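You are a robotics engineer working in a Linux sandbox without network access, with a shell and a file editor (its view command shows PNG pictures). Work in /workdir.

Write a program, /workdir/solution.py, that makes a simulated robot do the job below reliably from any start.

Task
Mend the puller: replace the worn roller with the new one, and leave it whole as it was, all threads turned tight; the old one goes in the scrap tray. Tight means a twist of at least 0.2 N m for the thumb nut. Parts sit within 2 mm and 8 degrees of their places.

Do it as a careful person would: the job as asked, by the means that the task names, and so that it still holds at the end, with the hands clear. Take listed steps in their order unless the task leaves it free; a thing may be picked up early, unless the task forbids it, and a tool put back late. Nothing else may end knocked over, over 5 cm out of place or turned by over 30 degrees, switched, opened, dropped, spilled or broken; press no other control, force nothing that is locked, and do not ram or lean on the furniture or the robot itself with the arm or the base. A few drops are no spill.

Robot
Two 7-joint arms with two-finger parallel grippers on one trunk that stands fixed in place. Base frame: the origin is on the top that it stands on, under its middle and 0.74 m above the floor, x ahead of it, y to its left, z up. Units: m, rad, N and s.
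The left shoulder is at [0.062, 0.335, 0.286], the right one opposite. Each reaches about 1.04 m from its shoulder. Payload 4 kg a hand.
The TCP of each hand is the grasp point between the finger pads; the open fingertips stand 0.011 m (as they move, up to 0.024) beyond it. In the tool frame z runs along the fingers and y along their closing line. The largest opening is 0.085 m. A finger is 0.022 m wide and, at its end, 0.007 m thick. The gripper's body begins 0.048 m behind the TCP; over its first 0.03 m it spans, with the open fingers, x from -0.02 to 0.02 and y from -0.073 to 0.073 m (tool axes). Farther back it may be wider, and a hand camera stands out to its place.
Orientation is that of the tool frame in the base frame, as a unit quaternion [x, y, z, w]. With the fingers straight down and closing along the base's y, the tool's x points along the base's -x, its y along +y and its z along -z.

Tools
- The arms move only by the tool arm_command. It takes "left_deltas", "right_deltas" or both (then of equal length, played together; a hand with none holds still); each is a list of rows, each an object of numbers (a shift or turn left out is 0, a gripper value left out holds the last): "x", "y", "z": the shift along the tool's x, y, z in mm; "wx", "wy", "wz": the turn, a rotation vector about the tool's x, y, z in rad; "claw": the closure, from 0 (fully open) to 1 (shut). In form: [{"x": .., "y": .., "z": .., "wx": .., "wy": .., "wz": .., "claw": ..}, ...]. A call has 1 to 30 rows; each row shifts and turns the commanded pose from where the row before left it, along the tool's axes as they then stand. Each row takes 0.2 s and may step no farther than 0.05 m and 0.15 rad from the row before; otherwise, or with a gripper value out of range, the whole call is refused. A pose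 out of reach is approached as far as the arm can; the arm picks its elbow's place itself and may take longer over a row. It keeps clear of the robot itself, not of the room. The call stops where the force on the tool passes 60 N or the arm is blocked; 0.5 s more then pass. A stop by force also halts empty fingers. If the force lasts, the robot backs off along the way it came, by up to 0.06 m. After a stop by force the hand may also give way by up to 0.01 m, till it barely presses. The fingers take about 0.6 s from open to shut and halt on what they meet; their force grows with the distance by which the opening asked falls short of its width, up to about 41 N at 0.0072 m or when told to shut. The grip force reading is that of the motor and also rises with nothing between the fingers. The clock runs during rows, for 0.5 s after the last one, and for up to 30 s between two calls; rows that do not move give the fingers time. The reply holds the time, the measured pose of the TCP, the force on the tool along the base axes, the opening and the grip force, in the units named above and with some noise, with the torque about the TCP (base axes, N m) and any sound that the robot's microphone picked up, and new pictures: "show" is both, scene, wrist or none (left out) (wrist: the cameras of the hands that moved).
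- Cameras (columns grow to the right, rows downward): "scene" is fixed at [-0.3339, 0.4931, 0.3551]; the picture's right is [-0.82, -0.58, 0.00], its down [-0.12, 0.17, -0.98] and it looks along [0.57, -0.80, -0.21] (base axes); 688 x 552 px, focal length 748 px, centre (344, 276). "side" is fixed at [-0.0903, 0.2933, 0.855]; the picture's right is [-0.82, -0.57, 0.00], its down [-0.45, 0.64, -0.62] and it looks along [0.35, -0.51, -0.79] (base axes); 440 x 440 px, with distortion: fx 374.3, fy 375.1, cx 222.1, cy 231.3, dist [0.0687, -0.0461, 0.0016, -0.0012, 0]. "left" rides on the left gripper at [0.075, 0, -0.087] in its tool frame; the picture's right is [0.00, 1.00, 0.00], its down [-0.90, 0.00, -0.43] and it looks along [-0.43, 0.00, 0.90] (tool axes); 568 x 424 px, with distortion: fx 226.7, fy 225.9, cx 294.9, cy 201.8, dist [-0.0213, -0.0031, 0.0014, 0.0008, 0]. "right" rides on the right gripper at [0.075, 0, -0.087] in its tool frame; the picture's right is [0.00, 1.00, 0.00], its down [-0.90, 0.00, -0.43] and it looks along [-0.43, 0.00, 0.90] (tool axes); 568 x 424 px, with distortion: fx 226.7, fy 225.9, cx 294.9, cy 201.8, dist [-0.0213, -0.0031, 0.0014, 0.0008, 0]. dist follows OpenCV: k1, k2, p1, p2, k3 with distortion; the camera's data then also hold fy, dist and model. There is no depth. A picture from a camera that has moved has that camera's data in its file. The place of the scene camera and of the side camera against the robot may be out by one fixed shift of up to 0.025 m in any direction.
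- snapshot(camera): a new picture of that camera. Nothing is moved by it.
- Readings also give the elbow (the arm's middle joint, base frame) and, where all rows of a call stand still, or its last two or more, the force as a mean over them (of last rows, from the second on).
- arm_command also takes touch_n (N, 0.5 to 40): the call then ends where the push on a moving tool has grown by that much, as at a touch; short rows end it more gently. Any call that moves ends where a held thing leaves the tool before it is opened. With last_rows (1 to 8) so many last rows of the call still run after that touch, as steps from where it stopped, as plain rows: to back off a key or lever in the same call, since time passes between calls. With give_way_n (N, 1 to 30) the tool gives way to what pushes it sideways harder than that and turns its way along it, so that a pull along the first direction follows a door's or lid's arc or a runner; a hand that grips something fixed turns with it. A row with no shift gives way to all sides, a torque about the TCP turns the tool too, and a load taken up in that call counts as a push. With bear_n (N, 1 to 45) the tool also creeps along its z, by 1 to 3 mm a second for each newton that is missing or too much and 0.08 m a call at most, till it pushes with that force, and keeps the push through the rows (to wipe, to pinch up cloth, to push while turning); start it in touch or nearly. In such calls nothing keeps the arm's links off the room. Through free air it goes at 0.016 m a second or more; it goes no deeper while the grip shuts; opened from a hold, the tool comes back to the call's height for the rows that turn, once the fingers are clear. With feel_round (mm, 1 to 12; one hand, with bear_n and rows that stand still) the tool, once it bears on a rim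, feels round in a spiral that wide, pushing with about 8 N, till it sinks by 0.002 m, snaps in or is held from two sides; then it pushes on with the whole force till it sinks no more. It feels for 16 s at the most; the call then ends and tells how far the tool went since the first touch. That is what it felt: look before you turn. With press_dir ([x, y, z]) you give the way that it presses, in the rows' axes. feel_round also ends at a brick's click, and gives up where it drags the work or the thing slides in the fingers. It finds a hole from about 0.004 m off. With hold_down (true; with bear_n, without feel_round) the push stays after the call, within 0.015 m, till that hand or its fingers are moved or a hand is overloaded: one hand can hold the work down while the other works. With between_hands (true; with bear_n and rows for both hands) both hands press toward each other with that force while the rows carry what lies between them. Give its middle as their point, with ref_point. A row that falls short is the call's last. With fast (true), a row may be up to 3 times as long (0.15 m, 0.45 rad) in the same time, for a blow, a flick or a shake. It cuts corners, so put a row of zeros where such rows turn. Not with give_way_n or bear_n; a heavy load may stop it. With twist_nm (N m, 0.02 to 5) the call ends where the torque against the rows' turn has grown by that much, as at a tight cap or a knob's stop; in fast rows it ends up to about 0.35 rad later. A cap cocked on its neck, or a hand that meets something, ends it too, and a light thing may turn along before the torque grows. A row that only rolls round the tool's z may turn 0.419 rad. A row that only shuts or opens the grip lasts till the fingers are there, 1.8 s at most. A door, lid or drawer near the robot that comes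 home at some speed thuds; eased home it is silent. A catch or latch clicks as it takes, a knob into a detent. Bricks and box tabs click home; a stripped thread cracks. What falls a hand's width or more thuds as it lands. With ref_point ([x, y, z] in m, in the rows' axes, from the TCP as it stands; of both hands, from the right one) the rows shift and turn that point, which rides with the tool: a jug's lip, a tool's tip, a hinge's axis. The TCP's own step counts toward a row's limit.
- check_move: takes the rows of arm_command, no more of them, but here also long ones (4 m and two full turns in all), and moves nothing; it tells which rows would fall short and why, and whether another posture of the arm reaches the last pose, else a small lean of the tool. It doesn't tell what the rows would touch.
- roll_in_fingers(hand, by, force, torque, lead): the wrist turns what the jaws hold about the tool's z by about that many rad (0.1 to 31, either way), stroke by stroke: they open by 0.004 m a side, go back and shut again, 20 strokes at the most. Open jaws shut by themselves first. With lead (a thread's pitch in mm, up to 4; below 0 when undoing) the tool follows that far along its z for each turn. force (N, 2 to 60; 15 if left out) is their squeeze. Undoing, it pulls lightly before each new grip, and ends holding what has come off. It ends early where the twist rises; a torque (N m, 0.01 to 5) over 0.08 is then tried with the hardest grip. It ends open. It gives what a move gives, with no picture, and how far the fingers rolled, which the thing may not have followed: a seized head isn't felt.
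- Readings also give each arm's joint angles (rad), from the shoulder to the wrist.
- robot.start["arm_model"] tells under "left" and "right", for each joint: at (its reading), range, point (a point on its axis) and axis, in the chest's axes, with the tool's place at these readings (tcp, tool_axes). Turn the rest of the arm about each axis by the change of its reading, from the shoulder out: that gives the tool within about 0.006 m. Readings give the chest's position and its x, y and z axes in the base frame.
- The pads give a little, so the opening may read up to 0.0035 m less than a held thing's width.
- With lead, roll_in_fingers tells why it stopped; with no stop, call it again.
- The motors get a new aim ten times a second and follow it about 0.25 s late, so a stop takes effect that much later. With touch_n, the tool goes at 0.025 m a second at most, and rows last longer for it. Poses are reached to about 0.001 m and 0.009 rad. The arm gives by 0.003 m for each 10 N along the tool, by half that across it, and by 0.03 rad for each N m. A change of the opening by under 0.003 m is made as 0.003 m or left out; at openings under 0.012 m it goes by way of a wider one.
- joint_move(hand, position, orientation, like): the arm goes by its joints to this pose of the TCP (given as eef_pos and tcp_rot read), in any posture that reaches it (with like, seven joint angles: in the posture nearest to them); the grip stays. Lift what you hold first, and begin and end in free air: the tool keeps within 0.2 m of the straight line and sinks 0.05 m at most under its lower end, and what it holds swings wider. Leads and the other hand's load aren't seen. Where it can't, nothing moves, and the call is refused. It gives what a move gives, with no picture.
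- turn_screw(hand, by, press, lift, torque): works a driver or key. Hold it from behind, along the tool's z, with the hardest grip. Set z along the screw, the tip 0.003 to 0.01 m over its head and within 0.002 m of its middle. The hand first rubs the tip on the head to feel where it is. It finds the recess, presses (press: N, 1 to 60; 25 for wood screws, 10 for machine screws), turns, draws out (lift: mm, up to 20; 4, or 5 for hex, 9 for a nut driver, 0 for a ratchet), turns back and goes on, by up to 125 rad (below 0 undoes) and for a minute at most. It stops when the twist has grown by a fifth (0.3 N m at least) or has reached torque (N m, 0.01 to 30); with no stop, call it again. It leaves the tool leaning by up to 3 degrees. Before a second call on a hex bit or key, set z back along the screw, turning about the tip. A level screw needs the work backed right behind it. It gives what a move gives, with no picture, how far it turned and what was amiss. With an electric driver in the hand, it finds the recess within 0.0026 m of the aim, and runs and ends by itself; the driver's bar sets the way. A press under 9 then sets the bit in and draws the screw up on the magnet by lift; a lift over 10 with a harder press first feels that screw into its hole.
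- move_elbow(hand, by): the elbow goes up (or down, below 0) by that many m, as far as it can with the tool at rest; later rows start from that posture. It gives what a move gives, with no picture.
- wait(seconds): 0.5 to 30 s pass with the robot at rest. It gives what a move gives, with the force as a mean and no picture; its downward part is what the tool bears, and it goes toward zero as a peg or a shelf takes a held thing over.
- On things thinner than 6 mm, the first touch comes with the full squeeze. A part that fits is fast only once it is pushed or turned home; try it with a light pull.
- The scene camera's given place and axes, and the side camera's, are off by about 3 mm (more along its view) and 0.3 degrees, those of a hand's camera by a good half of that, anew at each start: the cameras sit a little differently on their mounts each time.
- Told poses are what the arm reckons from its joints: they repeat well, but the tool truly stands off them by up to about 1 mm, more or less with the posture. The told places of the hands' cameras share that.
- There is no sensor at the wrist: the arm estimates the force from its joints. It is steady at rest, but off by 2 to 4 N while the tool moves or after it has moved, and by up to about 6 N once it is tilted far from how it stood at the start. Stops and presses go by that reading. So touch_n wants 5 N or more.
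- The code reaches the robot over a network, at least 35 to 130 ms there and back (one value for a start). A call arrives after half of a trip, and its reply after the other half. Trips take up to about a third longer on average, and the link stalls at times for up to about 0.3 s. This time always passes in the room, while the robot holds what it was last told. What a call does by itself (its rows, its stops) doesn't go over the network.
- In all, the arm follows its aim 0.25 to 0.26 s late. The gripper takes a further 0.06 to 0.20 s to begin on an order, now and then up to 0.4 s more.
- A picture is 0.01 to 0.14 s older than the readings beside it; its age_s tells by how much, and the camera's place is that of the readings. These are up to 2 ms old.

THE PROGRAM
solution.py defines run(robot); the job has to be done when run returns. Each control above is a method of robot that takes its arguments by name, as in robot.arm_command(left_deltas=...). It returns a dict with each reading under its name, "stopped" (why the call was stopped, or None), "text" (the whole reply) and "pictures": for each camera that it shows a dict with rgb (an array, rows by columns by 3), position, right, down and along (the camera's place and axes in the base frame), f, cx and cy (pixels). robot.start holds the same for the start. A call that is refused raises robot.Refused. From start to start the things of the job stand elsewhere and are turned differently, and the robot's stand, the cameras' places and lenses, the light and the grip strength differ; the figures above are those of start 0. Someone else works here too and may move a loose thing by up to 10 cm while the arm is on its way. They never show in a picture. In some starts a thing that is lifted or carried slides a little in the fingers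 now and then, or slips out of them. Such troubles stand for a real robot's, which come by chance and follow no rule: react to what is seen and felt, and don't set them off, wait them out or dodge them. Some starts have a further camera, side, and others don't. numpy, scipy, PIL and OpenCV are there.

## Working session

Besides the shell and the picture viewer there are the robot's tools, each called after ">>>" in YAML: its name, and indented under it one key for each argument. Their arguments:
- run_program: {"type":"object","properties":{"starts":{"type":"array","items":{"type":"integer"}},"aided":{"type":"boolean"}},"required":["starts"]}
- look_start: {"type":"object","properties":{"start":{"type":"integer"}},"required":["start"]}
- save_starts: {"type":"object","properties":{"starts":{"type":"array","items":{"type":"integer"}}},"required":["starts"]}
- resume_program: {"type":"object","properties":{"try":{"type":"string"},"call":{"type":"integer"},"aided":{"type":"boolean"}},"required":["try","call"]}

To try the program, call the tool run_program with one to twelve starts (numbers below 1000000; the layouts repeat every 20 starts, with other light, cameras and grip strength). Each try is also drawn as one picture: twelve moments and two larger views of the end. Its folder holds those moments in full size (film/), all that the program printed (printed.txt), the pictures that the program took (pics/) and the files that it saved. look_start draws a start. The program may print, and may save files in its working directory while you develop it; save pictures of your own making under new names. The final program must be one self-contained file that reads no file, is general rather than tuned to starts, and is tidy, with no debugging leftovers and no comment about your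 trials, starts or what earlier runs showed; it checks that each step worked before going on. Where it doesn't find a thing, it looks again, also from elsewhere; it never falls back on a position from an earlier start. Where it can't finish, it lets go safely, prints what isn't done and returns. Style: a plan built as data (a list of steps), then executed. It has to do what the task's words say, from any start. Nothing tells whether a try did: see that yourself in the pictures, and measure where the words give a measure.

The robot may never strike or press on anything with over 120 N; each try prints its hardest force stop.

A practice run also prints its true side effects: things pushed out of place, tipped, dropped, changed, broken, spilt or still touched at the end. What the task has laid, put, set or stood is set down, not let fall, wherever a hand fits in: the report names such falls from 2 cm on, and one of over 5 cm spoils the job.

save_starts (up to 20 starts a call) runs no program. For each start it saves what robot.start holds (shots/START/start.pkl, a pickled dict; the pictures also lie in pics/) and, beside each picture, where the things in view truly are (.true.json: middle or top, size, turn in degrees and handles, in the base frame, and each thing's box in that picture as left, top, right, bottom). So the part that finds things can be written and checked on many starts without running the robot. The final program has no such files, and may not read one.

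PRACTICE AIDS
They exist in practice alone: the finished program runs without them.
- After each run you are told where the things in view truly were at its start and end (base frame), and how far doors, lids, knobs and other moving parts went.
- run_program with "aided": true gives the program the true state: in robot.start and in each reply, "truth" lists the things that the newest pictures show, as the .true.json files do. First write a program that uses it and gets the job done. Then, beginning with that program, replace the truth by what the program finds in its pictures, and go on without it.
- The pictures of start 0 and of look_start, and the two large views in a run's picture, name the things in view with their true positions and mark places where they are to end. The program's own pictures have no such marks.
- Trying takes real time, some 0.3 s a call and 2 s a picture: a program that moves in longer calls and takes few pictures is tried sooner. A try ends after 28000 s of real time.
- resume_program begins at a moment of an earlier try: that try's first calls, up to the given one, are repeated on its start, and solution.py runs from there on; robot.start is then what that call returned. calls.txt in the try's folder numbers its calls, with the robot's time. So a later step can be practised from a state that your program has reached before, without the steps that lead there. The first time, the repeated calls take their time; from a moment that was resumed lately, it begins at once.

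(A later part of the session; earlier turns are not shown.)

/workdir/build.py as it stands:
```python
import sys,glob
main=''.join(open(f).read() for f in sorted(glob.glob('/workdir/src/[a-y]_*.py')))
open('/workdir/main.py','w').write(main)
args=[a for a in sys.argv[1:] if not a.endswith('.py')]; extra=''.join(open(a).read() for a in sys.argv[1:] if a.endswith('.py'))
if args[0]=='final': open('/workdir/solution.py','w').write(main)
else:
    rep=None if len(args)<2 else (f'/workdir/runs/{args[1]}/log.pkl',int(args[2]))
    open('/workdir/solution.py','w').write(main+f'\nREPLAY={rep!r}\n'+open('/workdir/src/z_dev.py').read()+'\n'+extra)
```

>>> run_program:
  starts: [304,309]
  aided: true

```text
start 304: the program ran to its end; ended at 871 s after 501 calls; force stops 0; side effects: none; picture: runs/031_start304/film.png
truly, at the start (base frame, m): roller middle [0.205, -0.077, 0.015], turned 161.0 degrees; knurled wheel middle [0.24, 0.058, 0.029], turned -90.0 degrees; bearing plate middle [0.24, 0.075, 0.049], turned -90.0 degrees; large gear middle [0.24, 0.09, 0.058], turned -90.0 degrees; small gear middle [0.24, 0.058, 0.058], turned -90.0 degrees; gear cover middle [0.24, 0.075, 0.071], turned -90.0 degrees; spacer middle [0.24, 0.015, 0.06], turned -90.0 degrees; thumb nut middle [0.24, 0.135, 0.082], turned -90.0 degrees; thumb nut middle [0.24, 0.015, 0.082], turned -90.0 degrees; worn roller middle [0.24, 0.09, 0.029], turned -90.0 degrees; scrap top [0.337, -0.182, 0.004], turned -87.0 degrees; elastic puller leaflet middle [0.518, -0.076, 0.133], turned -86.0 degrees; scrap tray middle [0.337, -0.182, 0.014], turned -87.0 degrees
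truly, at the end (base frame, m): roller middle [0.24, 0.09, 0.029], turned 162.0 degrees; knurled wheel middle [0.24, 0.058, 0.029], turned -90.0 degrees; bearing plate middle [0.239, 0.075, 0.049], turned -90.0 degrees; large gear middle [0.24, 0.09, 0.058], turned -90.0 degrees; small gear middle [0.24, 0.058, 0.058], turned -90.0 degrees; gear cover middle [0.24, 0.075, 0.071], turned -90.0 degrees; spacer middle [0.24, 0.015, 0.06], turned -90.0 degrees; thumb nut middle [0.24, 0.135, 0.082], turned -144.0 degrees; thumb nut middle [0.24, 0.015, 0.082], turned 35.0 degrees; worn roller middle [0.337, -0.182, 0.019], turned -44.0 degrees; scrap top [0.337, -0.182, 0.004], turned -87.0 degrees; tension unit leaflet middle [0.529, 0.535, 0.133], turned -90.0 degrees; elastic puller leaflet middle [0.518, -0.076, 0.133], turned -86.0 degrees; scrap tray middle [0.337, -0.182, 0.014], turned -87.0 degrees
The puller is mended and the worn roller is in the scrap tra

start 309: the program ran to its end; ended at 999 s after 570 calls; force stops 0; side effects: none; picture: runs/031_start309/film.png
truly, at the start (base frame, m): roller middle [0.382, -0.074, 0.015], turned -175.0 degrees; knurled wheel middle [0.29, 0.008, 0.029], turned -90.0 degrees; bearing plate middle [0.29, 0.025, 0.049], turned -90.0 degrees; large gear middle [0.29, 0.04, 0.058], turned -90.0 degrees; small gear middle [0.29, 0.008, 0.058], turned -90.0 degrees; gear cover middle [0.29, 0.025, 0.071], turned -90.0 degrees; spacer middle [0.29, 0.085, 0.06], turned -90.0 degrees; thumb nut middle [0.29, 0.085, 0.082], turned -90.0 degrees; thumb nut middle [0.29, -0.035, 0.082], turned -90.0 degrees; worn roller middle [0.29, 0.04, 0.029], turned -90.0 degrees; scrap top [0.42, -0.29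, 0.004], turned -90.0 degrees; elastic puller leaflet middle [0.585, -0.035, 0.133], turned -91.0 degrees; scrap tray middle [0.42, -0.29, 0.014], turned -90.0 degrees; tension unit leaflet middle [0.579, 0.485, 0.133], turned -90.0 degrees
truly, at the end (base frame, m): roller middle [0.29, 0.04, 0.029], turned 170.0 degrees; knurled wheel middle [0.29, 0.008, 0.029], turned -90.0 degrees; bearing plate middle [0.29, 0.025, 0.049], turned -90.0 degrees; large gear middle [0.29, 0.04, 0.058], turned -90.0 degrees; small gear middle [0.29, 0.008, 0.058], turned -90.0 degrees; gear cover middle [0.29, 0.025, 0.071], turned -90.0 degrees; spacer middle [0.29, 0.085, 0.06], turned -90.0 degrees; thumb nut middle [0.29, 0.085, 0.082], turned 31.0 degrees; thumb nut middle [0.29, -0.035, 0.082], turned 27.0 degrees; worn roller middle [0.42, -0.29, 0.019], turned -45.0 degrees; scrap top [0.42, -0.29, 0.004], turned -90.0 degrees; tension unit leaflet middle [0.579, 0.485, 0.133], turned -90.0 degrees; elastic puller leaflet middle [0.585, -0.035, 0.133], turned -91.0 degrees
The puller is mended and the worn roller is in the scrap tra
```

```bash
cd /workdir; for s in 304 309; do echo == $s; grep -n "TROUBLE\|feel" runs/031_start$s/notes.txt | cut -c1-220; awk '/STEP put_on gear cover/{f=1} /STEP put_on left thumb/{f=0} f' runs/031_start$s/notes.txt | grep -v "match\|best" | tail -22 | cut -c1-220; done
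```

```text
== 304
[327 t565] STEP put_on gear cover
[332 t569]    fit 1.00 [151.1  44.2   4.3]
[332 t569]    fit 0.92 [ 151.1   44.2 3145.7]
[332 t569]   locate gear cover True [151.1  44.2   8. ] truth [152.  44.   4.] yaw -90.0 tilt 0
[334 t571]    fit 0.93 [151.2  44.1   5.2]
[334 t571]    fit 0.81 [ 151.2   44.1 3146.8]
[334 t571]   locate gear cover True [151.2  44.1   8. ] truth [152.  44.   4.] yaw -90.0 tilt 0
[336 t575]   hold gear cover [-0.4  0.  15.4] lean 0 op 0.044 grip 37.7
[341 t580]    fit 0.96 [ 0.3 -0.1 -0.5  1.4  3.8]
[341 t580]    fit 0.89 [ 1.1 -0.1 -0.7 -2.9  3.2]
[341 t580]    fit 0.65 [ 4.5 -0.1  0.  15.2  4.2]
[341 t580]    fit 0.51 [ 8.4 -0.1 -0.2  7.1  4.1]
[348 t588]   play [array([240. ,  75.2]), array([240.6,  75.3]), array([238.9,  75.5]), array([239. ,  75.7]), array([239.5,  74.1]), array([240.3,  74.6])] [239.8  74.9]
[349 t589]   push [239.8  74.9  89.4] off [ 0.1 -0.2  0.6] F [-0.8, -3.7, 2.1]
== 309
42:[55 t154] TROUBLE stopped in row 2 (right hand): the held thing left the tool; the commanded pose is now the measured one
88:[141 t331] TROUBLE something is in the way of the right spacer
98:[155 t352] TROUBLE the arm fell short
109:[176 t378] TROUBLE the left spacer is not where it was
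147:[247 t484] TROUBLE stopped in row 7 (right hand): the held thing left the tool; the commanded pose is now the measured one
253:[392 t682]   feel [289.6 -34.6  80.1]
[395 t685] STEP put_on gear cover
[400 t689]    fit 1.00 [197.3  16.4  -1.5]
[400 t689]    fit 0.90 [ 197.3   16.4 3140.2]
[400 t689]   locate gear cover True [197.3  16.4   8. ] truth [198.  16.   4.] yaw -90.0 tilt 0
[402 t692]    fit 1.00 [197.2  16.3  -0.8]
[402 t692]    fit 0.91 [ 197.2   16.3 3140.7]
[402 t692]   locate gear cover True [197.2  16.3   8. ] truth [198.  16.   4.] yaw -90.0 tilt 0
[404 t695]   hold gear cover [-0.1  0.  15.1] lean 0 op 0.0439 grip 47.7
[409 t700]    fit 0.95 [-0.  -0.1 -0.7  0.7  3.6]
[409 t700]    fit 0.56 [  3.8  -0.1  -0.6 -37.3  -3. ]
[409 t700]    fit 0.58 [ 6.7 -0.1 -0.3  6.4  3.5]
[409 t700]    fit 0.53 [ 8.  -0.1 -0.3  7.1  3.5]
[416 t708]   play [array([289.1,  25.9]), array([290.4,  26. ]), array([288.8,  25.7]), array([289.3,  26.4]), array([289.7,  24.7]), array([289.8,  25.8])] [289.6  25.6]
[417 t710]   push [289.6  25.6  89.1] off [0.1 0.4 0.8] F [-2.8, -1.0, 4.2]
```

```bash
cd /workdir && sed -n 36,160p runs/031_start309/notes.txt | cut -c1-200; sed -n 240,256p runs/031_start309/notes.txt | cut -c1-200
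```

```text
[50 t144]   roll 3.14 [0.9 0.6 0.8] F [-2.8, -0.9, 1.4] Mz 0.09 [(0.09, -80.0)]
[52 t151]   roll 3.14 [1.  0.1 0.7] F [-1.9, -2.5, 4.4] Mz 0.04 [(0.09, 100.0)]
[54 t153]   free True [ 2.5 -2.7] [4.4, 0.1, 3.4]
[54 t153]   hold right thumb nut [ 0.3  0.  11.7] lean 0 op 0.0255 grip 47.9
[54 t153] STEP take_off right thumb nut
[55 t154]    STOP stopped in row 2 (right hand): the held thing left the tool; the commanded pose is now the measured one [288.8 -34.8 128.3]
[55 t154] TROUBLE stopped in row 2 (right hand): the held thing left the tool; the commanded pose is now the measured one
[57 t156] STEP take_off right thumb nut
[64 t164] STEP unscrew right thumb nut
[69 t175]   roll 3.14 [0.6 0.3 1.8] F [-3.9, -2.2, 6.4] Mz -0.39 [(0.09, 96.0)]
[71 t177]   free True [ 2.3 -2.4] [6.4, 1.5, 6.4]
[71 t177]   hold right thumb nut [-0.3  0.  13.3] lean 0 op 0.026 grip 48.3
[73 t178]   best [377.  143.3  28.3] [-90.   0.] of 2414
[76 t185]   push [377.  143.3  27.3] off [-0.2 -0.1  1.3] F [-2.8, -1.9, 3.7]
[79 t188]    match 0.84 (array([377., 143.,  15.]), 0.0)
[79 t188]    fit 0.91 [376.6 143.    0. ]
[79 t188]   locate right thumb nut True [376.6 143.   15. ] truth [377. 143.   8.] yaw 52.0 tilt 0
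[79 t188] STEP unscrew left thumb nut
[84 t199]   roll 3.14 [0.4 0.4 0.3] F [-2.8, 1.2, 0.7] Mz 0.03 [(0.083, 91.0)]
[86 t206]   roll 3.14 [0.6 0.4 0.3] F [-2.8, -0.6, 2.9] Mz 0.09 [(0.084, -83.0)]
[88 t213]   roll 3.14 [0.4 0.1 1. ] F [-3.7, -6.2, 3.1] Mz 0.02 [(0.084, 98.0)]
[90 t219]   roll 3.14 [-0.1  0.6  0.4] F [-4.2, -0.9, 1.3] Mz 0.17 [(0.085, -81.0)]
[92 t226]   roll 3.14 [0.3 0.2 0.7] F [-6.0, -1.6, 2.3] Mz -0.03 [(0.086, 100.0)]
[94 t233]   roll 3.14 [-0.5  1.2  1.2] F [-7.7, -1.8, 3.7] Mz 0.03 [(0.086, -80.0)]
[96 t240]   roll 3.14 [-0.1  0.6  0.8] F [-6.8, -0.4, 3.4] Mz 0.01 [(0.087, 100.0)]
[98 t247]   roll 3.14 [-0.4  0.9  0.6] F [-3.5, 1.0, 2.9] Mz -0.02 [(0.087, -80.0)]
[100 t254]   roll 3.14 [-0.3  0.7  0.8] F [-6.4, -0.6, -0.3] Mz 0.05 [(0.088, 100.0)]
[102 t261]   roll 3.14 [-0.   0.6  0.9] F [-4.5, 0.0, 4.2] Mz 0.01 [(0.089, -79.0)]
[104 t268]   roll 3.14 [-0.   0.5  0.2] F [-5.0, 1.1, 0.9] Mz -0.04 [(0.089, 100.0)]
[106 t274]   roll 3.14 [0.6 0.2 0.8] F [-5.3, 1.2, 2.5] Mz -0.04 [(0.09, -80.0)]
[108 t281]   roll 3.14 [0.5 0.6 0.7] F [-6.4, 1.7, 2.3] Mz 0.09 [(0.09, 100.0)]
[110 t283]   free True [ 2.9 -2.3] [2.3, -0.2, 1.5]
[110 t283]   hold left thumb nut [ 0.   0.  12.5] lean 0 op 0.0255 grip 47.5
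[110 t283] STEP take_off left thumb nut
[112 t285]   best [233.  134.   27.5] [-90.   0.] of 2318
[115 t292]   push [233.  134.   26.5] off [ 0.4 -0.8  0.3] F [-2.3, -1.6, 6.2]
[118 t295]    match 0.83 (array([233., 133.,  15.]), 0.0)
[118 t295]    fit 0.82 [233.2 132.2   0. ]
[118 t295]   locate left thumb nut True [233.2 132.2  15. ] truth [234. 132.   8.] yaw 55.0 tilt 0
[118 t295] STEP take_off gear cover
[123 t302]   hold gear cover [ 0.4  0.  15. ] lean 0 op 0.0439 grip 47.7
[125 t303]   best [197.   16.6  23. ] [-90.   0.] of 5500
[128 t312]   push [197.   16.6  22. ] off [ 0.1 -0.9  0.8] F [-3.1, -0.8, 7.4]
[131 t315]    match 0.82 (array([197.,  16.,   8.]), 0.0)
[131 t315]    fit 1.00 [197.1  16.2  -1.7]
[131 t315]    fit 0.90 [ 197.1   16.2 3139.9]
[131 t315]   locate gear cover True [197.1  16.2   8. ] truth [198.  16.   4.] yaw -90.0 tilt 0
[131 t315] STEP take_off right spacer
[136 t324]   hold right spacer [ 0.2  0.  13.7] lean 0 op 0.0152 grip 48.0
[138 t326]   best [ 323.  -109.2   27.7] [-90.   0.] of 2605
[141 t331]    STOP stopped in row 10 (right hand): the force on the tool changed by as much as was asked; the commanded pose now lies on the row's line, as far along as  [ 323.8 -109.1   34.7]
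[141 t331]   push [ 323.  -109.2   26.7] off [0.8 0.1 8. ] F [-2.1, 0.8, 3.0]
[141 t331] TROUBLE something is in the way of the right spacer
[142 t334] STEP take_off right spacer
[143 t334]   best [ 359.  -127.2   27.7] [-90.   0.] of 2555
[146 t340]    STOP stopped in row 10 (right hand): the force on the tool changed by as much as was asked; the commanded pose now lies on the row's line, as far along as  [ 359.7 -127.2   34.7]
[146 t340]   push [ 359.  -127.2   26.7] off [ 0.7 -0.   8. ] F [-2.0, 0.7, 3.7]
[149 t343]    match 0.71 (array([ 360., -127.,   14.]), 0.0)
[149 t343]    fit 1.00 [ 359.6 -127.5    0. ]
[149 t343]   locate right spacer True [ 359.6 -127.5   14. ] truth [ 360. -128.    7.] yaw -90.0 tilt 0
[149 t343] STEP take_off left spacer
[154 t350]   hold left spacer [ 0.2  0.  12.6] lean 0 op 0.0152 grip 47.7
[155 t352] TROUBLE the arm fell short
[157 t355] STEP take_off left spacer
[161 t358]   best [289.6  98.6 221. ] [-90. -10.] of 748
[164 t361]   sightings left spacer [array([288.6,  88. ,  60.4]), array([347.6,   9. ,  21.4]), array([355.6,  69. ,  21.4]), array([250.6, -30. ,   7.4])]
[165 t361]   best [288.6  63.  130.4] [-90.   0.] of 839
[168 t366]   sightings left spacer [array([286.6,  88. ,  60.4])]
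[169 t366]   best [311.6  88.  130.4] [0. 0.] of 453
[171 t370]    posture (array([289.5,  85.7,  67. ]), array([0., 0.])) [('spacer', [0.29, 0.085, 0.06], -89.0, 0)]
[173 t374]   best [289.5  85.7  80.1] [-90.   0.] of 303
[176 t378]    match 0.29 (array([289.5,  91.7,  67. ]), 0.0)
[176 t378]   locate left spacer False [289.5  85.7  67. ] truth [290.  85.  60.] yaw -89.0 tilt 0
[176 t378] TROUBLE the left spacer is not where it was
[178 t380] STEP take_off left spacer
[188 t394]   hold left spacer [ 0.3  0.  13.4] lean 0 op 0.0152 grip 47.4
[190 t396]   best [215.  -91.3  27.4] [-90.   0.] of 2463
[193 t404]   push [215.  -91.3  26.4] off [-0.2  0.3  0.7] F [-2.3, 0.7, 3.2]
[196 t407]    match 0.74 (array([215., -91.,  14.]), 0.0)
[196 t407]    fit 0.97 [214.7 -90.9   0. ]
[196 t407]   locate left spacer True [214.7 -90.9  14. ] truth [215. -91.   7.] yaw -89.0 tilt 0
[196 t407] STEP take_off small gear
[201 t414]   hold small gear [-0.   0.  16.1] lean 0 op 0.026 grip 47.7
[203 t416]   best [287.  152.   26.1] [-45.   0.] of 2101
[206 t422]   push [287.  152.   25.1] off [0.5 0.5 1.1] F [-1.9, -1.3, 4.8]
[209 t425]    match 0.83 (array([287., 153.,  10.]), 0.0)
[209 t425]    fit 0.53 [287.2 152.5   0. ]
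[209 t425]   locate small gear True [287.2 152.5  10. ] truth [288. 152.   5.] yaw -45.0 tilt 0
[209 t425] STEP take_off large gear
[214 t432]   hold large gear [ 0.3  0.  14.4] lean 0 op 0.0361 grip 47.4
[216 t434]   best [395.  187.7  24.4] [-90.   0.] of 1908
[220 t442]   push [395.  187.7  23.4] off [-0.3  0.6  1. ] F [-2.1, -1.6, 3.7]
[223 t445]    match 0.88 (array([395., 188.,  10.]), 0.0)
[223 t445]    fit 0.80 [394.4 188.6   0. ]
[223 t445]   locate large gear True [394.4 188.6  10. ] truth [395. 188.   5.] yaw -90.0 tilt 0
[223 t445] STEP take_off bearing plate
[229 t455]   hold bearing plate [-0.5  0.  14.7] lean 0 op 0.0439 grip 47.1
[231 t457]   best [ 269.  -153.5   22.7] [-90.   0.] of 3466
[234 t463]   push [ 269.  -153.5   21.7] off [ 0.4 -0.3  0.9] F [-2.1, 0.0, 4.8]
[237 t466]    match 0.89 (array([ 270., -154.,    8.]), 0.0)
[237 t466]    fit 0.96 [ 269.4 -154.2    6.8]
[237 t466]    fit 0.85 [ 269.4 -154.2 3148.6]
[237 t466]   locate bearing plate True [ 269.4 -154.2    8. ] truth [ 270. -155.    4.] yaw -90.0 tilt 0
[237 t466] STEP scrap worn roller
[238 t466]   best [ 414. -303.  138.] [-90.   0.] of 564
[241 t472]    match 0.85 (array([ 420., -289.,   28.]), 0.2)
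[241 t472]    fit 0.88 [ 420.8 -289.    -9.8]
[241 t472]    fit 0.88 [ 420.8 -289.  3131.8]
[241 t472]   locate scrap tray True [ 420.8 -289.    28. ] truth [ 420. -290.   14.] yaw -90.0 tilt 0
[246 t482]   hold worn roller [0.5 0.  4.7] lean 0 op 0.0361 grip 47.7
[247 t484]    STOP stopped in row 7 (right hand): the held thing left the tool; the commanded pose is now the measured one [289.2  40.2 109.4]
[247 t484] TROUBLE stopped in row 7 (right hand): the held thing left the tool; the commanded pose is now the measured one
[249 t486] STEP scrap worn roller
[250 t486]   best [ 408.3 -310.6  138. ] [-120.    0.] of 542
[253 t490]    match 0.79 (array([ 419.8, -289. ,   28. ]), -0.6)
[253 t490]    fit 0.76 [ 420.2 -289.2   -1.3]
[253 t490]    fit 0.76 [ 420.2 -289.2 3140.3]
[253 t490]   locate scrap tray True [ 420.2 -289.2   28. ] truth [ 420. -290.   14.] yaw -90.0 tilt 0
[264 t511]   hold worn roller [0.  0.  4.1] lean 0 op 0.0361 grip 47.7
[266 t513]   best [ 420.2 -289.2   38.1] [-45.   0.] of 173
[269 t519]    match 0.57 (array([ 419.2, -289.2,   28. ]), -0.1)
[269 t519]    fit 0.71 [ 418.9 -289.5   -2.2]
[269 t519]    fit 0.71 [ 418.9 -289.5 3139.4]
[269 t519]   locate scrap tray True [ 418.9 -289.5   28. ] truth [ 420. -290.   14.] yaw -90.0 tilt 0
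[271 t523]   push [ 420.2 -289.2   37.1] off [0.4 0.2 1.1] F [-2.5, -1.6, 3.5]
[380 t650]    fit 0.99 [ 359.6 -127.2    0. ]
[380 t650]   locate right spacer True [ 359.6 -127.2   14. ] truth [ 360. -128.    7.] yaw -90.0 tilt 0
[382 t652]    match 0.69 (array([ 359.6, -127.2,   14. ]), 0.0)
[382 t652]    fit 0.94 [ 359.8 -127.6    0. ]
[382 t652]   locate right spacer True [ 359.8 -127.6   14. ] truth [ 360. -128.    7.] yaw -90.0 tilt 0
[384 t655]   hold right spacer [-0.1  0.  13.2] lean 0 op 0.0152 grip 48.0
[388 t659]    fit 0.83 [ 0.2 -0.   0.   0.   0. ]
[388 t659]    fit 0.88 [0.2 0.  0.  0.  0. ]
[388 t659]    fit 0.41 [ 6.9 -0.   0.   0.   0. ]
[388 t659]    fit 0.45 [ 7.4 -0.   0.   0.   0. ]
[391 t663]    STOP stopped in row 5 (right hand): the force on the tool changed by as much as was asked; the commanded pose now lies on the row's line, as far along as t [289.7 -34.4 102.4]
[391 t663]   push [289.3 -34.5  79.2] off [ 0.4  0.1 23.2] F [-1.7, -1.6, 1.2]
[392 t682]    TEXT the right tool went since the first touch: [0.0002, 0.0002, 0.0]
[392 t682]   feel [289.6 -34.6  80.1]
[393 t682]   push [289.3 -34.5  79.2] off [ 0.3 -0.1  0.9] F [-4.2, -2.5, 11.9]
[395 t685] STEP put_on gear cover
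[397 t686]   best [197.1  16.2  23.2] [-90.1   0. ] of 13
```

```bash
cd /workdir && python3 build.py final && cp solution.py final_032.py && rm -rf src_032 && cp -r src src_032 && md5sum solution.py && awk 'length>120{print FILENAME": "FNR}' solution.py; python3 -m pyflakes solution.py 2>&1 | head; tail -3 solution.py
```

```text
4919d87200c58c00d0bdceb9352d4b54  solution.py
python3.13: No module named pyflakes
        print("Not done:", "; ".join(" ".join(step) for step in steps))
    else:
        print("The puller is mended and the worn roller is in the scrap tray.")
```

>>> run_program:
  starts: [312,313,314,315,316,317,318,319,320,321,322,323]

```text
start 312: the program ran to its end; ended at 915 s after 510 calls; force stops 0; side effects: none; picture: runs/032_start312/film.png
truly, at the start (base frame, m): roller middle [0.159, 0.171, 0.015], turned 56.0 degrees; knurled wheel middle [0.24, 0.058, 0.029], turned -90.0 degrees; bearing plate middle [0.24, 0.075, 0.049], turned -90.0 degrees; large gear middle [0.24, 0.09, 0.058], turned -90.0 degrees; gear cover middle [0.24, 0.075, 0.071], turned -90.0 degrees; spacer middle [0.24, 0.135, 0.06], turned -90.0 degrees; thumb nut middle [0.24, 0.135, 0.082], turned -90.0 degrees; thumb nut middle [0.24, 0.015, 0.082], turned -90.0 degrees; worn roller middle [0.24, 0.09, 0.029], turned -90.0 degrees; scrap top [0.37, -0.24, 0.004], turned -90.0 degrees; elastic puller leaflet middle [0.532, -0.063, 0.133], turned -91.0 degrees; tension unit leaflet middle [0.529, 0.535, 0.133], turned -90.0 degrees; scrap tray middle [0.37, -0.24, 0.014], turned -90.0 degrees
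truly, at the end (base frame, m): roller middle [0.24, 0.09, 0.029], turned 56.0 degrees; knurled wheel middle [0.24, 0.058, 0.029], turned -90.0 degrees; bearing plate middle [0.24, 0.075, 0.049], turned -90.0 degrees; large gear middle [0.24, 0.09, 0.058], turned -75.0 degrees; gear cover middle [0.24, 0.075, 0.071], turned -91.0 degrees; spacer middle [0.24, 0.135, 0.06], turned -90.0 degrees; thumb nut middle [0.24, 0.135, 0.082], turned 32.0 degrees; thumb nut middle [0.24, 0.015, 0.082], turned -162.0 degrees; worn roller middle [0.371, -0.24, 0.019], turned -45.0 degrees; scrap top [0.37, -0.24, 0.004], turned -90.0 degrees; tension unit leaflet middle [0.529, 0.535, 0.133], turned -90.0 degrees; elastic puller leaflet middle [0.532, -0.063, 0.133], turned -91.0 degrees; scrap tray middle [0.37, -0.24, 0.014], turned -90.0 degrees
The puller is mended and the worn roller is in the scrap tray.

start 313: the program ran to its end; ended at 864 s after 491 calls; force stops 0; side effects: none; picture: runs/032_start313/film.png
truly, at the start (base frame, m): roller middle [0.334, -0.053, 0.015], turned -140.0 degrees; knurled wheel middle [0.24, 0.058, 0.029], turned -90.0 degrees; bearing plate middle [0.24, 0.075, 0.049], turned -90.0 degrees; large gear middle [0.24, 0.09, 0.058], turned -90.0 degrees; small gear middle [0.24, 0.058, 0.058], turned -90.0 degrees; gear cover middle [0.24, 0.075, 0.071], turned -90.0 degrees; spacer middle [0.24, 0.015, 0.06], turned -90.0 degrees; thumb nut middle [0.24, 0.135, 0.082], turned -90.0 degrees; thumb nut middle [0.24, 0.015, 0.082], turned -90.0 degrees; worn roller middle [0.24, 0.09, 0.029], turned -90.0 degrees; scrap top [0.354, -0.209, 0.004], turned -171.0 degrees; elastic puller leaflet middle [0.529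, -0.065, 0.133], turned -90.0 degrees; scrap tray middle [0.354, -0.209, 0.014], turned -171.0 degrees; tension unit leaflet middle [0.529, 0.535, 0.133], turned -90.0 degrees
truly, at the end (base frame, m): roller middle [0.24, 0.09, 0.029], turned -140.0 degrees; knurled wheel middle [0.24, 0.058, 0.029], turned -90.0 degrees; bearing plate middle [0.24, 0.075, 0.049], turned -90.0 degrees; large gear middle [0.24, 0.09, 0.058], turned -90.0 degrees; small gear middle [0.24, 0.058, 0.058], turned -90.0 degrees; gear cover middle [0.24, 0.075, 0.071], turned -90.0 degrees; spacer middle [0.24, 0.015, 0.06], turned -90.0 degrees; thumb nut middle [0.24, 0.135, 0.082], turned 17.0 degrees; thumb nut middle [0.24, 0.015, 0.082], turned 17.0 degrees; worn roller middle [0.354, -0.209, 0.019], turned -90.0 degrees; scrap top [0.354, -0.209, 0.004], turned -171.0 degrees; tension unit leaflet middle [0.529, 0.535, 0.133], turned -90.0 degrees; elastic puller leaflet middle [0.529, -0.065, 0.133], turned -90.0 degrees; scrap tray middle [0.354, -0.209, 0.014], turned -171.0 degrees
The puller is mended and the worn roller is in the scrap tray.

start 314: the program ran to its end; ended at 869 s after 499 calls; force stops 0; side effects: none; picture: runs/032_start314/film.png
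truly, at the start (base frame, m): roller middle [0.36, -0.062, 0.015], turned 176.0 degrees; knurled wheel middle [0.24, 0.008, 0.029], turned -90.0 degrees; bearing plate middle [0.24, 0.025, 0.049], turned -90.0 degrees; large gear middle [0.24, 0.04, 0.058], turned -90.0 degrees; small gear middle [0.24, 0.008, 0.058], turned -90.0 degrees; gear cover middle [0.24, 0.025, 0.071], turned -90.0 degrees; spacer middle [0.24, 0.085, 0.06], turned -90.0 degrees; thumb nut middle [0.24, 0.085, 0.082], turned -90.0 degrees; thumb nut middle [0.24, -0.035, 0.082], turned -90.0 degrees; worn roller middle [0.24, 0.04, 0.029], turned -90.0 degrees; scrap top [0.278, -0.19, 0.004], turned 23.0 degrees; elastic puller leaflet middle [0.511, -0.126, 0.133], turned -89.0 degrees; scrap tray middle [0.278, -0.19, 0.014], turned 23.0 degrees; tension unit leaflet middle [0.529, 0.485, 0.133], turned -90.0 degrees
truly, at the end (base frame, m): roller middle [0.24, 0.04, 0.029], turned 101.0 degrees; knurled wheel middle [0.24, 0.008, 0.029], turned -90.0 degrees; bearing plate middle [0.24, 0.025, 0.049], turned -90.0 degrees; large gear middle [0.24, 0.04, 0.058], turned -90.0 degrees; small gear middle [0.24, 0.008, 0.058], turned -90.0 degrees; gear cover middle [0.24, 0.025, 0.071], turned -90.0 degrees; spacer middle [0.24, 0.085, 0.06], turned -90.0 degrees; thumb nut middle [0.24, 0.085, 0.082], turned 32.0 degrees; thumb nut middle [0.24, -0.035, 0.082], turned 17.0 degrees; worn roller middle [0.276, -0.191, 0.019], turned -90.0 degrees; scrap top [0.278, -0.19, 0.004], turned 23.0 degrees; tension unit leaflet middle [0.529, 0.485, 0.133], turned -90.0 degrees; scrap tray middle [0.278, -0.19, 0.014], turned 23.0 degrees; elastic puller leaflet middle [0.511, -0.126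, 0.133], turned -89.0 degrees
The puller is mended and the worn roller is in the scrap tray.

start 315: the program ran to its end; ended at 952 s after 544 calls; force stops 0; side effects: none; picture: runs/032_start315/film.png
truly, at the start (base frame, m): roller middle [0.087, -0.096, 0.015], turned 153.0 degrees; knurled wheel middle [0.14, 0.058, 0.029], turned -90.0 degrees; bearing plate middle [0.14, 0.075, 0.049], turned -90.0 degrees; large gear middle [0.14, 0.09, 0.058], turned -90.0 degrees; small gear middle [0.14, 0.058, 0.058], turned -90.0 degrees; gear cover middle [0.14, 0.075, 0.071], turned -90.0 degrees; spacer middle [0.14, 0.015, 0.06], turned -90.0 degrees; thumb nut middle [0.14, 0.135, 0.082], turned -90.0 degrees; thumb nut middle [0.14, 0.015, 0.082], turned -90.0 degrees; worn roller middle [0.14, 0.09, 0.029], turned -90.0 degrees; scrap top [0.231, -0.178, 0.004], turned 76.0 degrees; elastic puller leaflet middle [0.402, -0.02, 0.133], turned -90.0 degrees; scrap tray middle [0.231, -0.178, 0.014], turned 76.0 degrees; tension unit leaflet middle [0.429, 0.535, 0.133], turned -90.0 degrees
truly, at the end (base frame, m): roller middle [0.14, 0.09, 0.029], turned -149.0 degrees; knurled wheel middle [0.14, 0.058, 0.029], turned -90.0 degrees; bearing plate middle [0.139, 0.076, 0.049], turned -90.0 degrees; large gear middle [0.14, 0.09, 0.058], turned -91.0 degrees; small gear middle [0.14, 0.058, 0.058], turned -60.0 degrees; gear cover middle [0.14, 0.075, 0.071], turned -90.0 degrees; spacer middle [0.14, 0.015, 0.06], turned -91.0 degrees; thumb nut middle [0.14, 0.135, 0.082], turned 35.0 degrees; thumb nut middle [0.14, 0.015, 0.082], turned 36.0 degrees; worn roller middle [0.229, -0.178, 0.019], turned -90.0 degrees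; scrap top [0.231, -0.178, 0.004], turned 76.0 degrees; elastic puller leaflet middle [0.402, -0.02, 0.133], turned -90.0 degrees; tension unit leaflet middle [0.429, 0.535, 0.133], turned -90.0 degrees; scrap tray middle [0.231, -0.178, 0.014], turned 76.0 degrees
put_on: the new roller is not where it was
The puller is mended and the worn roller is in the scrap tray.

start 316: the program ran to its end; ended at 907 s after 522 calls; force stops 0; side effects: none; picture: runs/032_start316/film.png
truly, at the start (base frame, m): roller middle [0.278, 0.037, 0.015], turned 111.0 degrees; knurled wheel middle [0.14, 0.058, 0.029], turned -90.0 degrees; bearing plate middle [0.14, 0.075, 0.049], turned -90.0 degrees; gear cover middle [0.14, 0.075, 0.071], turned -90.0 degrees; spacer middle [0.14, 0.015, 0.06], turned -90.0 degrees; thumb nut middle [0.14, 0.135, 0.082], turned -90.0 degrees; thumb nut middle [0.14, 0.015, 0.082], turned -90.0 degrees; worn roller middle [0.14, 0.09, 0.029], turned -90.0 degrees; scrap top [0.184, -0.106, 0.004], turned -16.0 degrees; elastic puller leaflet middle [0.429, -0.065, 0.133], turned -90.0 degrees; tension unit leaflet middle [0.429, 0.535, 0.133], turned -90.0 degrees; scrap tray middle [0.184, -0.106, 0.014], turned -16.0 degrees
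truly, at the end (base frame, m): roller middle [0.14, 0.09, 0.029], turned 36.0 degrees; knurled wheel middle [0.14, 0.058, 0.029], turned -90.0 degrees; bearing plate middle [0.14, 0.075, 0.049], turned -90.0 degrees; gear cover middle [0.139, 0.075, 0.071], turned -90.0 degrees; spacer middle [0.14, 0.015, 0.06], turned -91.0 degrees; thumb nut middle [0.14, 0.135, 0.082], turned 2.0 degrees; thumb nut middle [0.14, 0.015, 0.082], turned 33.0 degrees; worn roller middle [0.181, -0.105, 0.019], turned -89.0 degrees; scrap top [0.184, -0.106, 0.004], turned -16.0 degrees; elastic puller leaflet middle [0.429, -0.065, 0.133], turned -90.0 degrees; scrap tray middle [0.184, -0.106, 0.014], turned -16.0 degrees; tension unit leaflet middle [0.429, 0.535, 0.133], turned -90.0 degrees
put_on: the large gear has slid in the fingers
The puller is mended and the worn roller is in the scrap tray.

start 317: the program ran to its end; ended at 1332 s after 310 calls; force stops 0; side effects: none; picture: runs/032_start317/film.png
truly, at the start (base frame, m): roller middle [0.321, 0.128, 0.015], turned 149.0 degrees; knurled wheel middle [0.19, 0.008, 0.029], turned -90.0 degrees; bearing plate middle [0.19, 0.025, 0.049], turned -90.0 degrees; large gear middle [0.19, 0.04, 0.058], turned -90.0 degrees; gear cover middle [0.19, 0.025, 0.071], turned -90.0 degrees; spacer middle [0.19, -0.035, 0.06], turned -90.0 degrees; thumb nut middle [0.19, 0.085, 0.082], turned -90.0 degrees; thumb nut middle [0.19, -0.035, 0.082], turned -90.0 degrees; worn roller middle [0.19, 0.04, 0.029], turned -90.0 degrees; scrap top [0.32, -0.29, 0.004], turned -90.0 degrees; elastic puller leaflet middle [0.479, -0.115, 0.133], turned -90.0 degrees; scrap tray middle [0.32, -0.29,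 0.014], turned -90.0 degrees; tension unit leaflet middle [0.479, 0.485, 0.133], turned -90.0 degrees
truly, at the end (base frame, m): roller middle [0.321, 0.128, 0.015], turned 149.0 degrees; knurled wheel middle [0.19, 0.008, 0.029], turned -90.0 degrees; bearing plate middle [0.19, 0.025, 0.049], turned -90.0 degrees; large gear middle [0.19, 0.04, 0.058], turned -90.0 degrees; gear cover middle [0.19, 0.025, 0.071], turned -90.0 degrees; spacer middle [0.19, -0.035, 0.06], turned -90.0 degrees; thumb nut middle [0.19, 0.085, 0.082], turned -90.0 degrees; thumb nut middle [0.19, -0.035, 0.082], turned -90.0 degrees; worn roller middle [0.19, 0.04, 0.029], turned -90.0 degrees; scrap top [0.32, -0.29, 0.004], turned -90.0 degrees; tension unit leaflet middle [0.479, 0.485, 0.133], turned -90.0 degrees; elastic puller leaflet middle [0.479, -0.115, 0.133], turned -90.0 degrees; scrap tray middle [0.32, -0.29, 0.014], turned -90.0 degrees
survey: not seen: gear cover, scrap tray
survey: not seen: gear cover, scrap tray
survey: not seen: gear cover, scrap tray
survey: not seen: gear cover, scrap tray
survey: not seen: gear cover, scrap tray
survey: not seen: gear cover, scrap tray
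survey: not seen: gear cover, scrap tray
survey: not seen: gear cover, scrap tray
survey: not seen: gear cover, scrap tray
survey: not seen: gear cover, scrap tray
survey: not seen: gear cover, scrap tray
survey: not seen: gear cover, scrap tray
survey: not seen: gear cover, scrap tray
survey: not seen: gear cover, scrap tray
survey: not seen: gear cover, scrap tray
survey: not seen: gear cover, scrap tray
survey: not seen: gear cover, scrap tray
survey: not seen: gear cover, scrap tray
Not done: survey; measure_puller; reserve_room gear cover; reserve_room bearing plate; unscrew right thumb nut; take_off right thumb nut; unscrew left thumb nut; take_off left thumb nut; take_off gear cover; take_off right spacer; take_off left spacer; take_off small gear; take_off large gear; take_off bearing plate; scrap worn roller; put_on new roller; put_on bearing plate; put_on large gear; put_on small gear; put_on left spacer; put_on right spacer; put_on gear cover; put_on left thumb nut; put_on right thumb nut; screw_tight left thumb nut; screw_tight right thumb nut; check_work; withdraw

start 318: the program ran to its end; ended at 1083 s after 654 calls; force stops 0; side effects: none; picture: runs/032_start318/film.png
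truly, at the start (base frame, m): roller middle [0.375, -0.081, 0.015], turned -75.0 degrees; knurled wheel middle [0.24, 0.058, 0.029], turned -90.0 degrees; bearing plate middle [0.24, 0.075, 0.049], turned -90.0 degrees; large gear middle [0.24, 0.09, 0.058], turned -90.0 degrees; small gear middle [0.24, 0.058, 0.058], turned -90.0 degrees; gear cover middle [0.24, 0.075, 0.071], turned -90.0 degrees; spacer middle [0.24, 0.015, 0.06], turned -90.0 degrees; thumb nut middle [0.24, 0.135, 0.082], turned -90.0 degrees; thumb nut middle [0.24, 0.015, 0.082], turned -90.0 degrees; worn roller middle [0.24, 0.09, 0.029], turned -90.0 degrees; scrap top [0.37, -0.24, 0.004], turned -90.0 degrees; elastic puller leaflet middle [0.529, -0.065, 0.133], turned -90.0 degrees; scrap tray middle [0.37, -0.24, 0.014], turned -90.0 degrees; tension unit leaflet middle [0.529, 0.535, 0.133], turned -90.0 degrees
truly, at the end (base frame, m): roller middle [0.24, 0.09, 0.029], turned -150.0 degrees; knurled wheel middle [0.24, 0.058, 0.029], turned -90.0 degrees; bearing plate middle [0.24, 0.075, 0.049], turned -90.0 degrees; large gear middle [0.24, 0.09, 0.058], turned -79.0 degrees; small gear middle [0.24, 0.058, 0.058], turned -90.0 degrees; gear cover middle [0.24, 0.075, 0.071], turned -90.0 degrees; spacer middle [0.24, 0.015, 0.06], turned -90.0 degrees; thumb nut middle [0.24, 0.135, 0.082], turned 37.0 degrees; thumb nut middle [0.24, 0.015, 0.082], turned 38.0 degrees; worn roller middle [0.368, -0.239, 0.019], turned -45.0 degrees; scrap top [0.37, -0.24, 0.004], turned -90.0 degrees; tension unit leaflet middle [0.529, 0.535, 0.133], turned -90.0 degrees; elastic puller leaflet middle [0.529, -0.065, 0.133], turned -90.0 degrees; scrap tray middle [0.37, -0.24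, 0.014], turned -90.0 degrees
put_on: stopped in row 3 (right hand): the held thing left the tool; the commanded pose is now the measured one
put_on: stopped in row 3 (right hand): the held thing left the tool; the commanded pose is now the measured one
put_on: there is no room for the hand
put_on: stopped in row 3 (right hand): the held thing left the tool; the commanded pose is now the measured one
put_on: the left thumb nut is not where it was
put_on: stopped in row 3 (right hand): the held thing left the tool; the commanded pose is now the measured one
The puller is mended and the worn roller is in the scrap tray.

start 319: the program ran to its end; ended at 849 s after 496 calls; force stops 0; side effects: none; picture: runs/032_start319/film.png
truly, at the start (base frame, m): roller middle [0.198, -0.041, 0.015], turned 161.0 degrees; knurled wheel middle [0.24, 0.058, 0.029], turned -90.0 degrees; bearing plate middle [0.24, 0.075, 0.049], turned -90.0 degrees; large gear middle [0.24, 0.09, 0.058], turned -90.0 degrees; gear cover middle [0.24, 0.075, 0.071], turned -90.0 degrees; spacer middle [0.24, 0.135, 0.06], turned -90.0 degrees; thumb nut middle [0.24, 0.135, 0.082], turned -90.0 degrees; thumb nut middle [0.24, 0.015, 0.082], turned -90.0 degrees; worn roller middle [0.24, 0.09, 0.029], turned -90.0 degrees; scrap top [0.37, -0.24, 0.004], turned -90.0 degrees; elastic puller leaflet middle [0.53, -0.025, 0.133], turned -91.0 degrees; scrap tray middle [0.37, -0.24, 0.014], turned -90.0 degrees; tension unit leaflet middle [0.529, 0.535, 0.133], turned -90.0 degrees
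truly, at the end (base frame, m): roller middle [0.24, 0.09, 0.029], turned 161.0 degrees; knurled wheel middle [0.24, 0.058, 0.029], turned -90.0 degrees; bearing plate middle [0.24, 0.075, 0.049], turned -90.0 degrees; large gear middle [0.24, 0.09, 0.058], turned -90.0 degrees; gear cover middle [0.24, 0.075, 0.071], turned -90.0 degrees; spacer middle [0.24, 0.135, 0.06], turned -90.0 degrees; thumb nut middle [0.24, 0.135, 0.082], turned 33.0 degrees; thumb nut middle [0.24, 0.015, 0.082], turned 33.0 degrees; worn roller middle [0.368, -0.24, 0.019], turned -45.0 degrees; scrap top [0.37, -0.24, 0.004], turned -90.0 degrees; tension unit leaflet middle [0.529, 0.535, 0.133], turned -90.0 degrees; elastic puller leaflet middle [0.53, -0.025, 0.133], turned -91.0 degrees; scrap tray middle [0.37, -0.24, 0.014], turned -90.0 degrees
The puller is mended and the worn roller is in the scrap tray.

start 320: the program ran to its end; ended at 886 s after 522 calls; force stops 0; side effects: none; picture: runs/032_start320/film.png
truly, at the start (base frame, m): roller middle [0.101, -0.23, 0.015], turned -30.0 degrees; knurled wheel middle [0.14, 0.008, 0.029], turned -90.0 degrees; bearing plate middle [0.14, 0.025, 0.049], turned -90.0 degrees; large gear middle [0.14, 0.04, 0.058], turned -90.0 degrees; gear cover middle [0.14, 0.025, 0.071], turned -90.0 degrees; spacer middle [0.14, 0.085, 0.06], turned -90.0 degrees; thumb nut middle [0.14, 0.085, 0.082], turned -90.0 degrees; thumb nut middle [0.14, -0.035, 0.082], turned -90.0 degrees; worn roller middle [0.14, 0.04, 0.029], turned -90.0 degrees; scrap top [0.27, -0.29, 0.004], turned -90.0 degrees; elastic puller leaflet middle [0.429, -0.115, 0.133], turned -90.0 degrees; scrap tray middle [0.27,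 -0.29, 0.014], turned -90.0 degrees
truly, at the end (base frame, m): roller middle [0.14, 0.04, 0.029], turned -74.0 degrees; knurled wheel middle [0.14, 0.008, 0.029], turned -90.0 degrees; bearing plate middle [0.14, 0.025, 0.049], turned -90.0 degrees; large gear middle [0.14, 0.04, 0.058], turned -90.0 degrees; gear cover middle [0.14, 0.025, 0.071], turned -90.0 degrees; spacer middle [0.14, 0.085, 0.06], turned -90.0 degrees; thumb nut middle [0.14, 0.085, 0.082], turned 32.0 degrees; thumb nut middle [0.14, -0.035, 0.082], turned 34.0 degrees; worn roller middle [0.274, -0.302, 0.019], turned -73.0 degrees; scrap top [0.27, -0.291, 0.004], turned -90.0 degrees; elastic puller leaflet middle [0.429, -0.115, 0.133], turned -90.0 degrees; tension unit leaflet middle [0.429, 0.485, 0.133], turned -90.0 degrees; scrap tray middle [0.27, -0.291, 0.014], turned -90.0 degrees
The puller is mended and the worn roller is in the scrap tray.

start 321: the program ran to its end; ended at 938 s after 525 calls; force stops 0; side effects: none; picture: runs/032_start321/film.png
truly, at the start (base frame, m): roller middle [0.381, 0.095, 0.015], turned -44.0 degrees; knurled wheel middle [0.24, 0.008, 0.029], turned -90.0 degrees; bearing plate middle [0.24, 0.025, 0.049], turned -90.0 degrees; large gear middle [0.24, 0.04, 0.058], turned -90.0 degrees; small gear middle [0.24, 0.008, 0.058], turned -90.0 degrees; gear cover middle [0.24, 0.025, 0.071], turned -90.0 degrees; spacer middle [0.24, -0.035, 0.06], turned -90.0 degrees; thumb nut middle [0.24, 0.085, 0.082], turned -90.0 degrees; thumb nut middle [0.24, -0.035, 0.082], turned -90.0 degrees; worn roller middle [0.24, 0.04, 0.029], turned -90.0 degrees; scrap top [0.37, -0.29, 0.004], turned -90.0 degrees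; elastic puller leaflet middle [0.533, -0.125, 0.133], turned -89.0 degrees; scrap tray middle [0.37, -0.29, 0.014], turned -90.0 degrees; tension unit leaflet middle [0.529, 0.485, 0.133], turned -90.0 degrees
truly, at the end (base frame, m): roller middle [0.24, 0.04, 0.029], turned -74.0 degrees; knurled wheel middle [0.24, 0.008, 0.029], turned -90.0 degrees; bearing plate middle [0.24, 0.025, 0.049], turned -91.0 degrees; large gear middle [0.24, 0.04, 0.058], turned -90.0 degrees; small gear middle [0.24, 0.008, 0.058], turned -82.0 degrees; gear cover middle [0.24, 0.025, 0.071], turned -90.0 degrees; spacer middle [0.24, -0.035, 0.06], turned -105.0 degrees; thumb nut middle [0.24, 0.085, 0.082], turned 34.0 degrees; thumb nut middle [0.24, -0.035, 0.082], turned 34.0 degrees; worn roller middle [0.37, -0.29, 0.019], turned -45.0 degrees; scrap top [0.37, -0.29, 0.004], turned -90.0 degrees; tension unit leaflet middle [0.529, 0.485, 0.133], turned -90.0 degrees; elastic puller leaflet middle [0.533, -0.125, 0.133], turned -89.0 degrees; scrap tray middle [0.37, -0.29, 0.014], turned -90.0 degrees
take_off: stopped in row 3 (right hand): the held thing left the tool; the commanded pose is now the measured one
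The puller is mended and the worn roller is in the scrap tray.

start 322: the program ran to its end; ended at 886 s after 497 calls; force stops 0; side effects: none; picture: runs/032_start322/film.png
truly, at the start (base frame, m): roller middle [0.186, -0.106, 0.015], turned 42.0 degrees; knurled wheel middle [0.19, 0.008, 0.029], turned -90.0 degrees; bearing plate middle [0.19, 0.025, 0.049], turned -90.0 degrees; large gear middle [0.19, 0.04, 0.058], turned -90.0 degrees; gear cover middle [0.19, 0.025, 0.071], turned -90.0 degrees; spacer middle [0.19, 0.085, 0.06], turned -90.0 degrees; thumb nut middle [0.19, 0.085, 0.082], turned -90.0 degrees; thumb nut middle [0.19, -0.035, 0.082], turned -90.0 degrees; worn roller middle [0.19, 0.04, 0.029], turned -90.0 degrees; scrap top [0.32, -0.29, 0.004], turned -90.0 degrees; elastic puller leaflet middle [0.479, -0.141, 0.133], turned -91.0 degrees; scrap tray middle [0.32, -0.29, 0.014], turned -90.0 degrees; tension unit leaflet middle [0.479, 0.485, 0.133], turned -90.0 degrees
truly, at the end (base frame, m): roller middle [0.19, 0.04, 0.029], turned 42.0 degrees; knurled wheel middle [0.19, 0.008, 0.029], turned -90.0 degrees; bearing plate middle [0.19, 0.025, 0.049], turned -90.0 degrees; large gear middle [0.19, 0.04, 0.058], turned -89.0 degrees; gear cover middle [0.19, 0.025, 0.071], turned -90.0 degrees; spacer middle [0.19, 0.085, 0.06], turned -90.0 degrees; thumb nut middle [0.19, 0.085, 0.082], turned 31.0 degrees; thumb nut middle [0.19, -0.035, 0.082], turned 33.0 degrees; worn roller middle [0.32, -0.29, 0.019], turned -45.0 degrees; scrap top [0.32, -0.29, 0.004], turned -90.0 degrees; tension unit leaflet middle [0.479, 0.485, 0.133], turned -90.0 degrees; elastic puller leaflet middle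 [0.479, -0.141, 0.133], turned -91.0 degrees; scrap tray middle [0.32, -0.29, 0.014], turned -90.0 degrees
The puller is mended and the worn roller is in the scrap tray.

start 323: the program ran to its end; ended at 847 s after 490 calls; force stops 0; side effects: none; picture: runs/032_start323/film.png
truly, at the start (base frame, m): roller middle [0.355, -0.019, 0.015], turned -37.0 degrees; knurled wheel middle [0.24, 0.058, 0.029], turned -90.0 degrees; bearing plate middle [0.24, 0.075, 0.049], turned -90.0 degrees; gear cover middle [0.24, 0.075, 0.071], turned -90.0 degrees; spacer middle [0.24, 0.015, 0.06], turned -90.0 degrees; thumb nut middle [0.24, 0.135, 0.082], turned -90.0 degrees; thumb nut middle [0.24, 0.015, 0.082], turned -90.0 degrees; worn roller middle [0.24, 0.09, 0.029], turned -90.0 degrees; scrap top [0.308, -0.171, 0.004], turned -177.0 degrees; elastic puller leaflet middle [0.517, -0.108, 0.133], turned -95.0 degrees; tension unit leaflet middle [0.529, 0.535, 0.133], turned -90.0 degrees; scrap tray middle [0.308, -0.171, 0.014], turned -177.0 degrees
truly, at the end (base frame, m): roller middle [0.24, 0.09, 0.029], turned -81.0 degrees; knurled wheel middle [0.24, 0.058, 0.029], turned -90.0 degrees; bearing plate middle [0.24, 0.075, 0.049], turned -90.0 degrees; gear cover middle [0.24, 0.075, 0.071], turned -91.0 degrees; spacer middle [0.24, 0.015, 0.06], turned -90.0 degrees; thumb nut middle [0.24, 0.135, 0.082], turned 1.0 degrees; thumb nut middle [0.24, 0.015, 0.082], turned 29.0 degrees; worn roller middle [0.309, -0.17, 0.019], turned -90.0 degrees; scrap top [0.308, -0.171, 0.004], turned -177.0 degrees; scrap tray middle [0.308, -0.171, 0.014], turned -177.0 degrees; tension unit leaflet middle [0.529, 0.535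, 0.133], turned -90.0 degrees; elastic puller leaflet middle [0.517, -0.108, 0.133], turned -95.0 degrees
The puller is mended and the worn roller is in the scrap tray.
```

```bash
cd /workdir && md5sum solution.py && ls runs/032_start317/pics | head -20 && ls runs/032_start317/pics | wc -l && cat pic.py montage.py | head -60
```

```text
4919d87200c58c00d0bdceb9352d4b54  solution.py
000_left.json
000_left.png
000_right.json
000_right.png
000_scene.json
000_scene.png
000_side.json
000_side.png
007_right.json
007_right.png
009_right.json
009_right.png
012_right.json
012_right.png
015_right.json
015_right.png
018_right.json
018_right.png
021_right.json
021_right.png
296
import pickle,cv2,numpy as np,sys
def load(d): return pickle.load(open(f'/workdir/runs/{d}/log.pkl','rb'))
def rgb(rep): return cv2.imdecode(rep['pictures']['right']['rgb'],1)
if __name__=='__main__':
    ims=[]
    for a in sys.argv[2:]:
        d,ns=a.split(':'); log=load(d)['log']
        for n in ns.split(','):
            n=int(n)
            while not log[n-1][2].get('pictures'): n+=1
            im=rgb(log[n-1][2])[:,:,::-1].copy(); cv2.putText(im,f'{d} {n}',(4,14),0,0.5,(255,0,255)); ims.append(im)
    c=int(sys.argv[1])
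    while len(ims)%c: ims.append(ims[0]*0)
    cv2.imwrite('/workdir/v/pic.png',np.vstack([np.hstack(ims[i:i+c]) for i in range(0,len(ims),c)]))
import sys
from PIL import Image
def mont(files,out,cols,scale=1):
    ims=[Image.open(f).convert('RGB') for f in files]
    ims=[i.resize((int(i.width*scale),int(i.height*scale)),Image.LANCZOS) for i in ims]
    w=max(i.width for i in ims);h=max(i.height for i in ims)
    rows=(len(ims)+cols-1)//cols
    M=Image.new('RGB',(w*cols,h*rows))
    for k,i in enumerate(ims): M.paste(i,((k%cols)*w,(k//cols)*h))
    M.save(out)
if __name__=='__main__':
    mont(sys.argv[4:],sys.argv[1],int(sys.argv[2]),float(sys.argv[3]))
```

```bash
cd /workdir && P=runs/032_start317/pics; python3 montage.py v/m.png 3 1 $P/007_right.png $P/009_right.png $P/012_right.png $P/015_right.png $P/018_right.png $P/021_right.png
```

```text
(no output)
```

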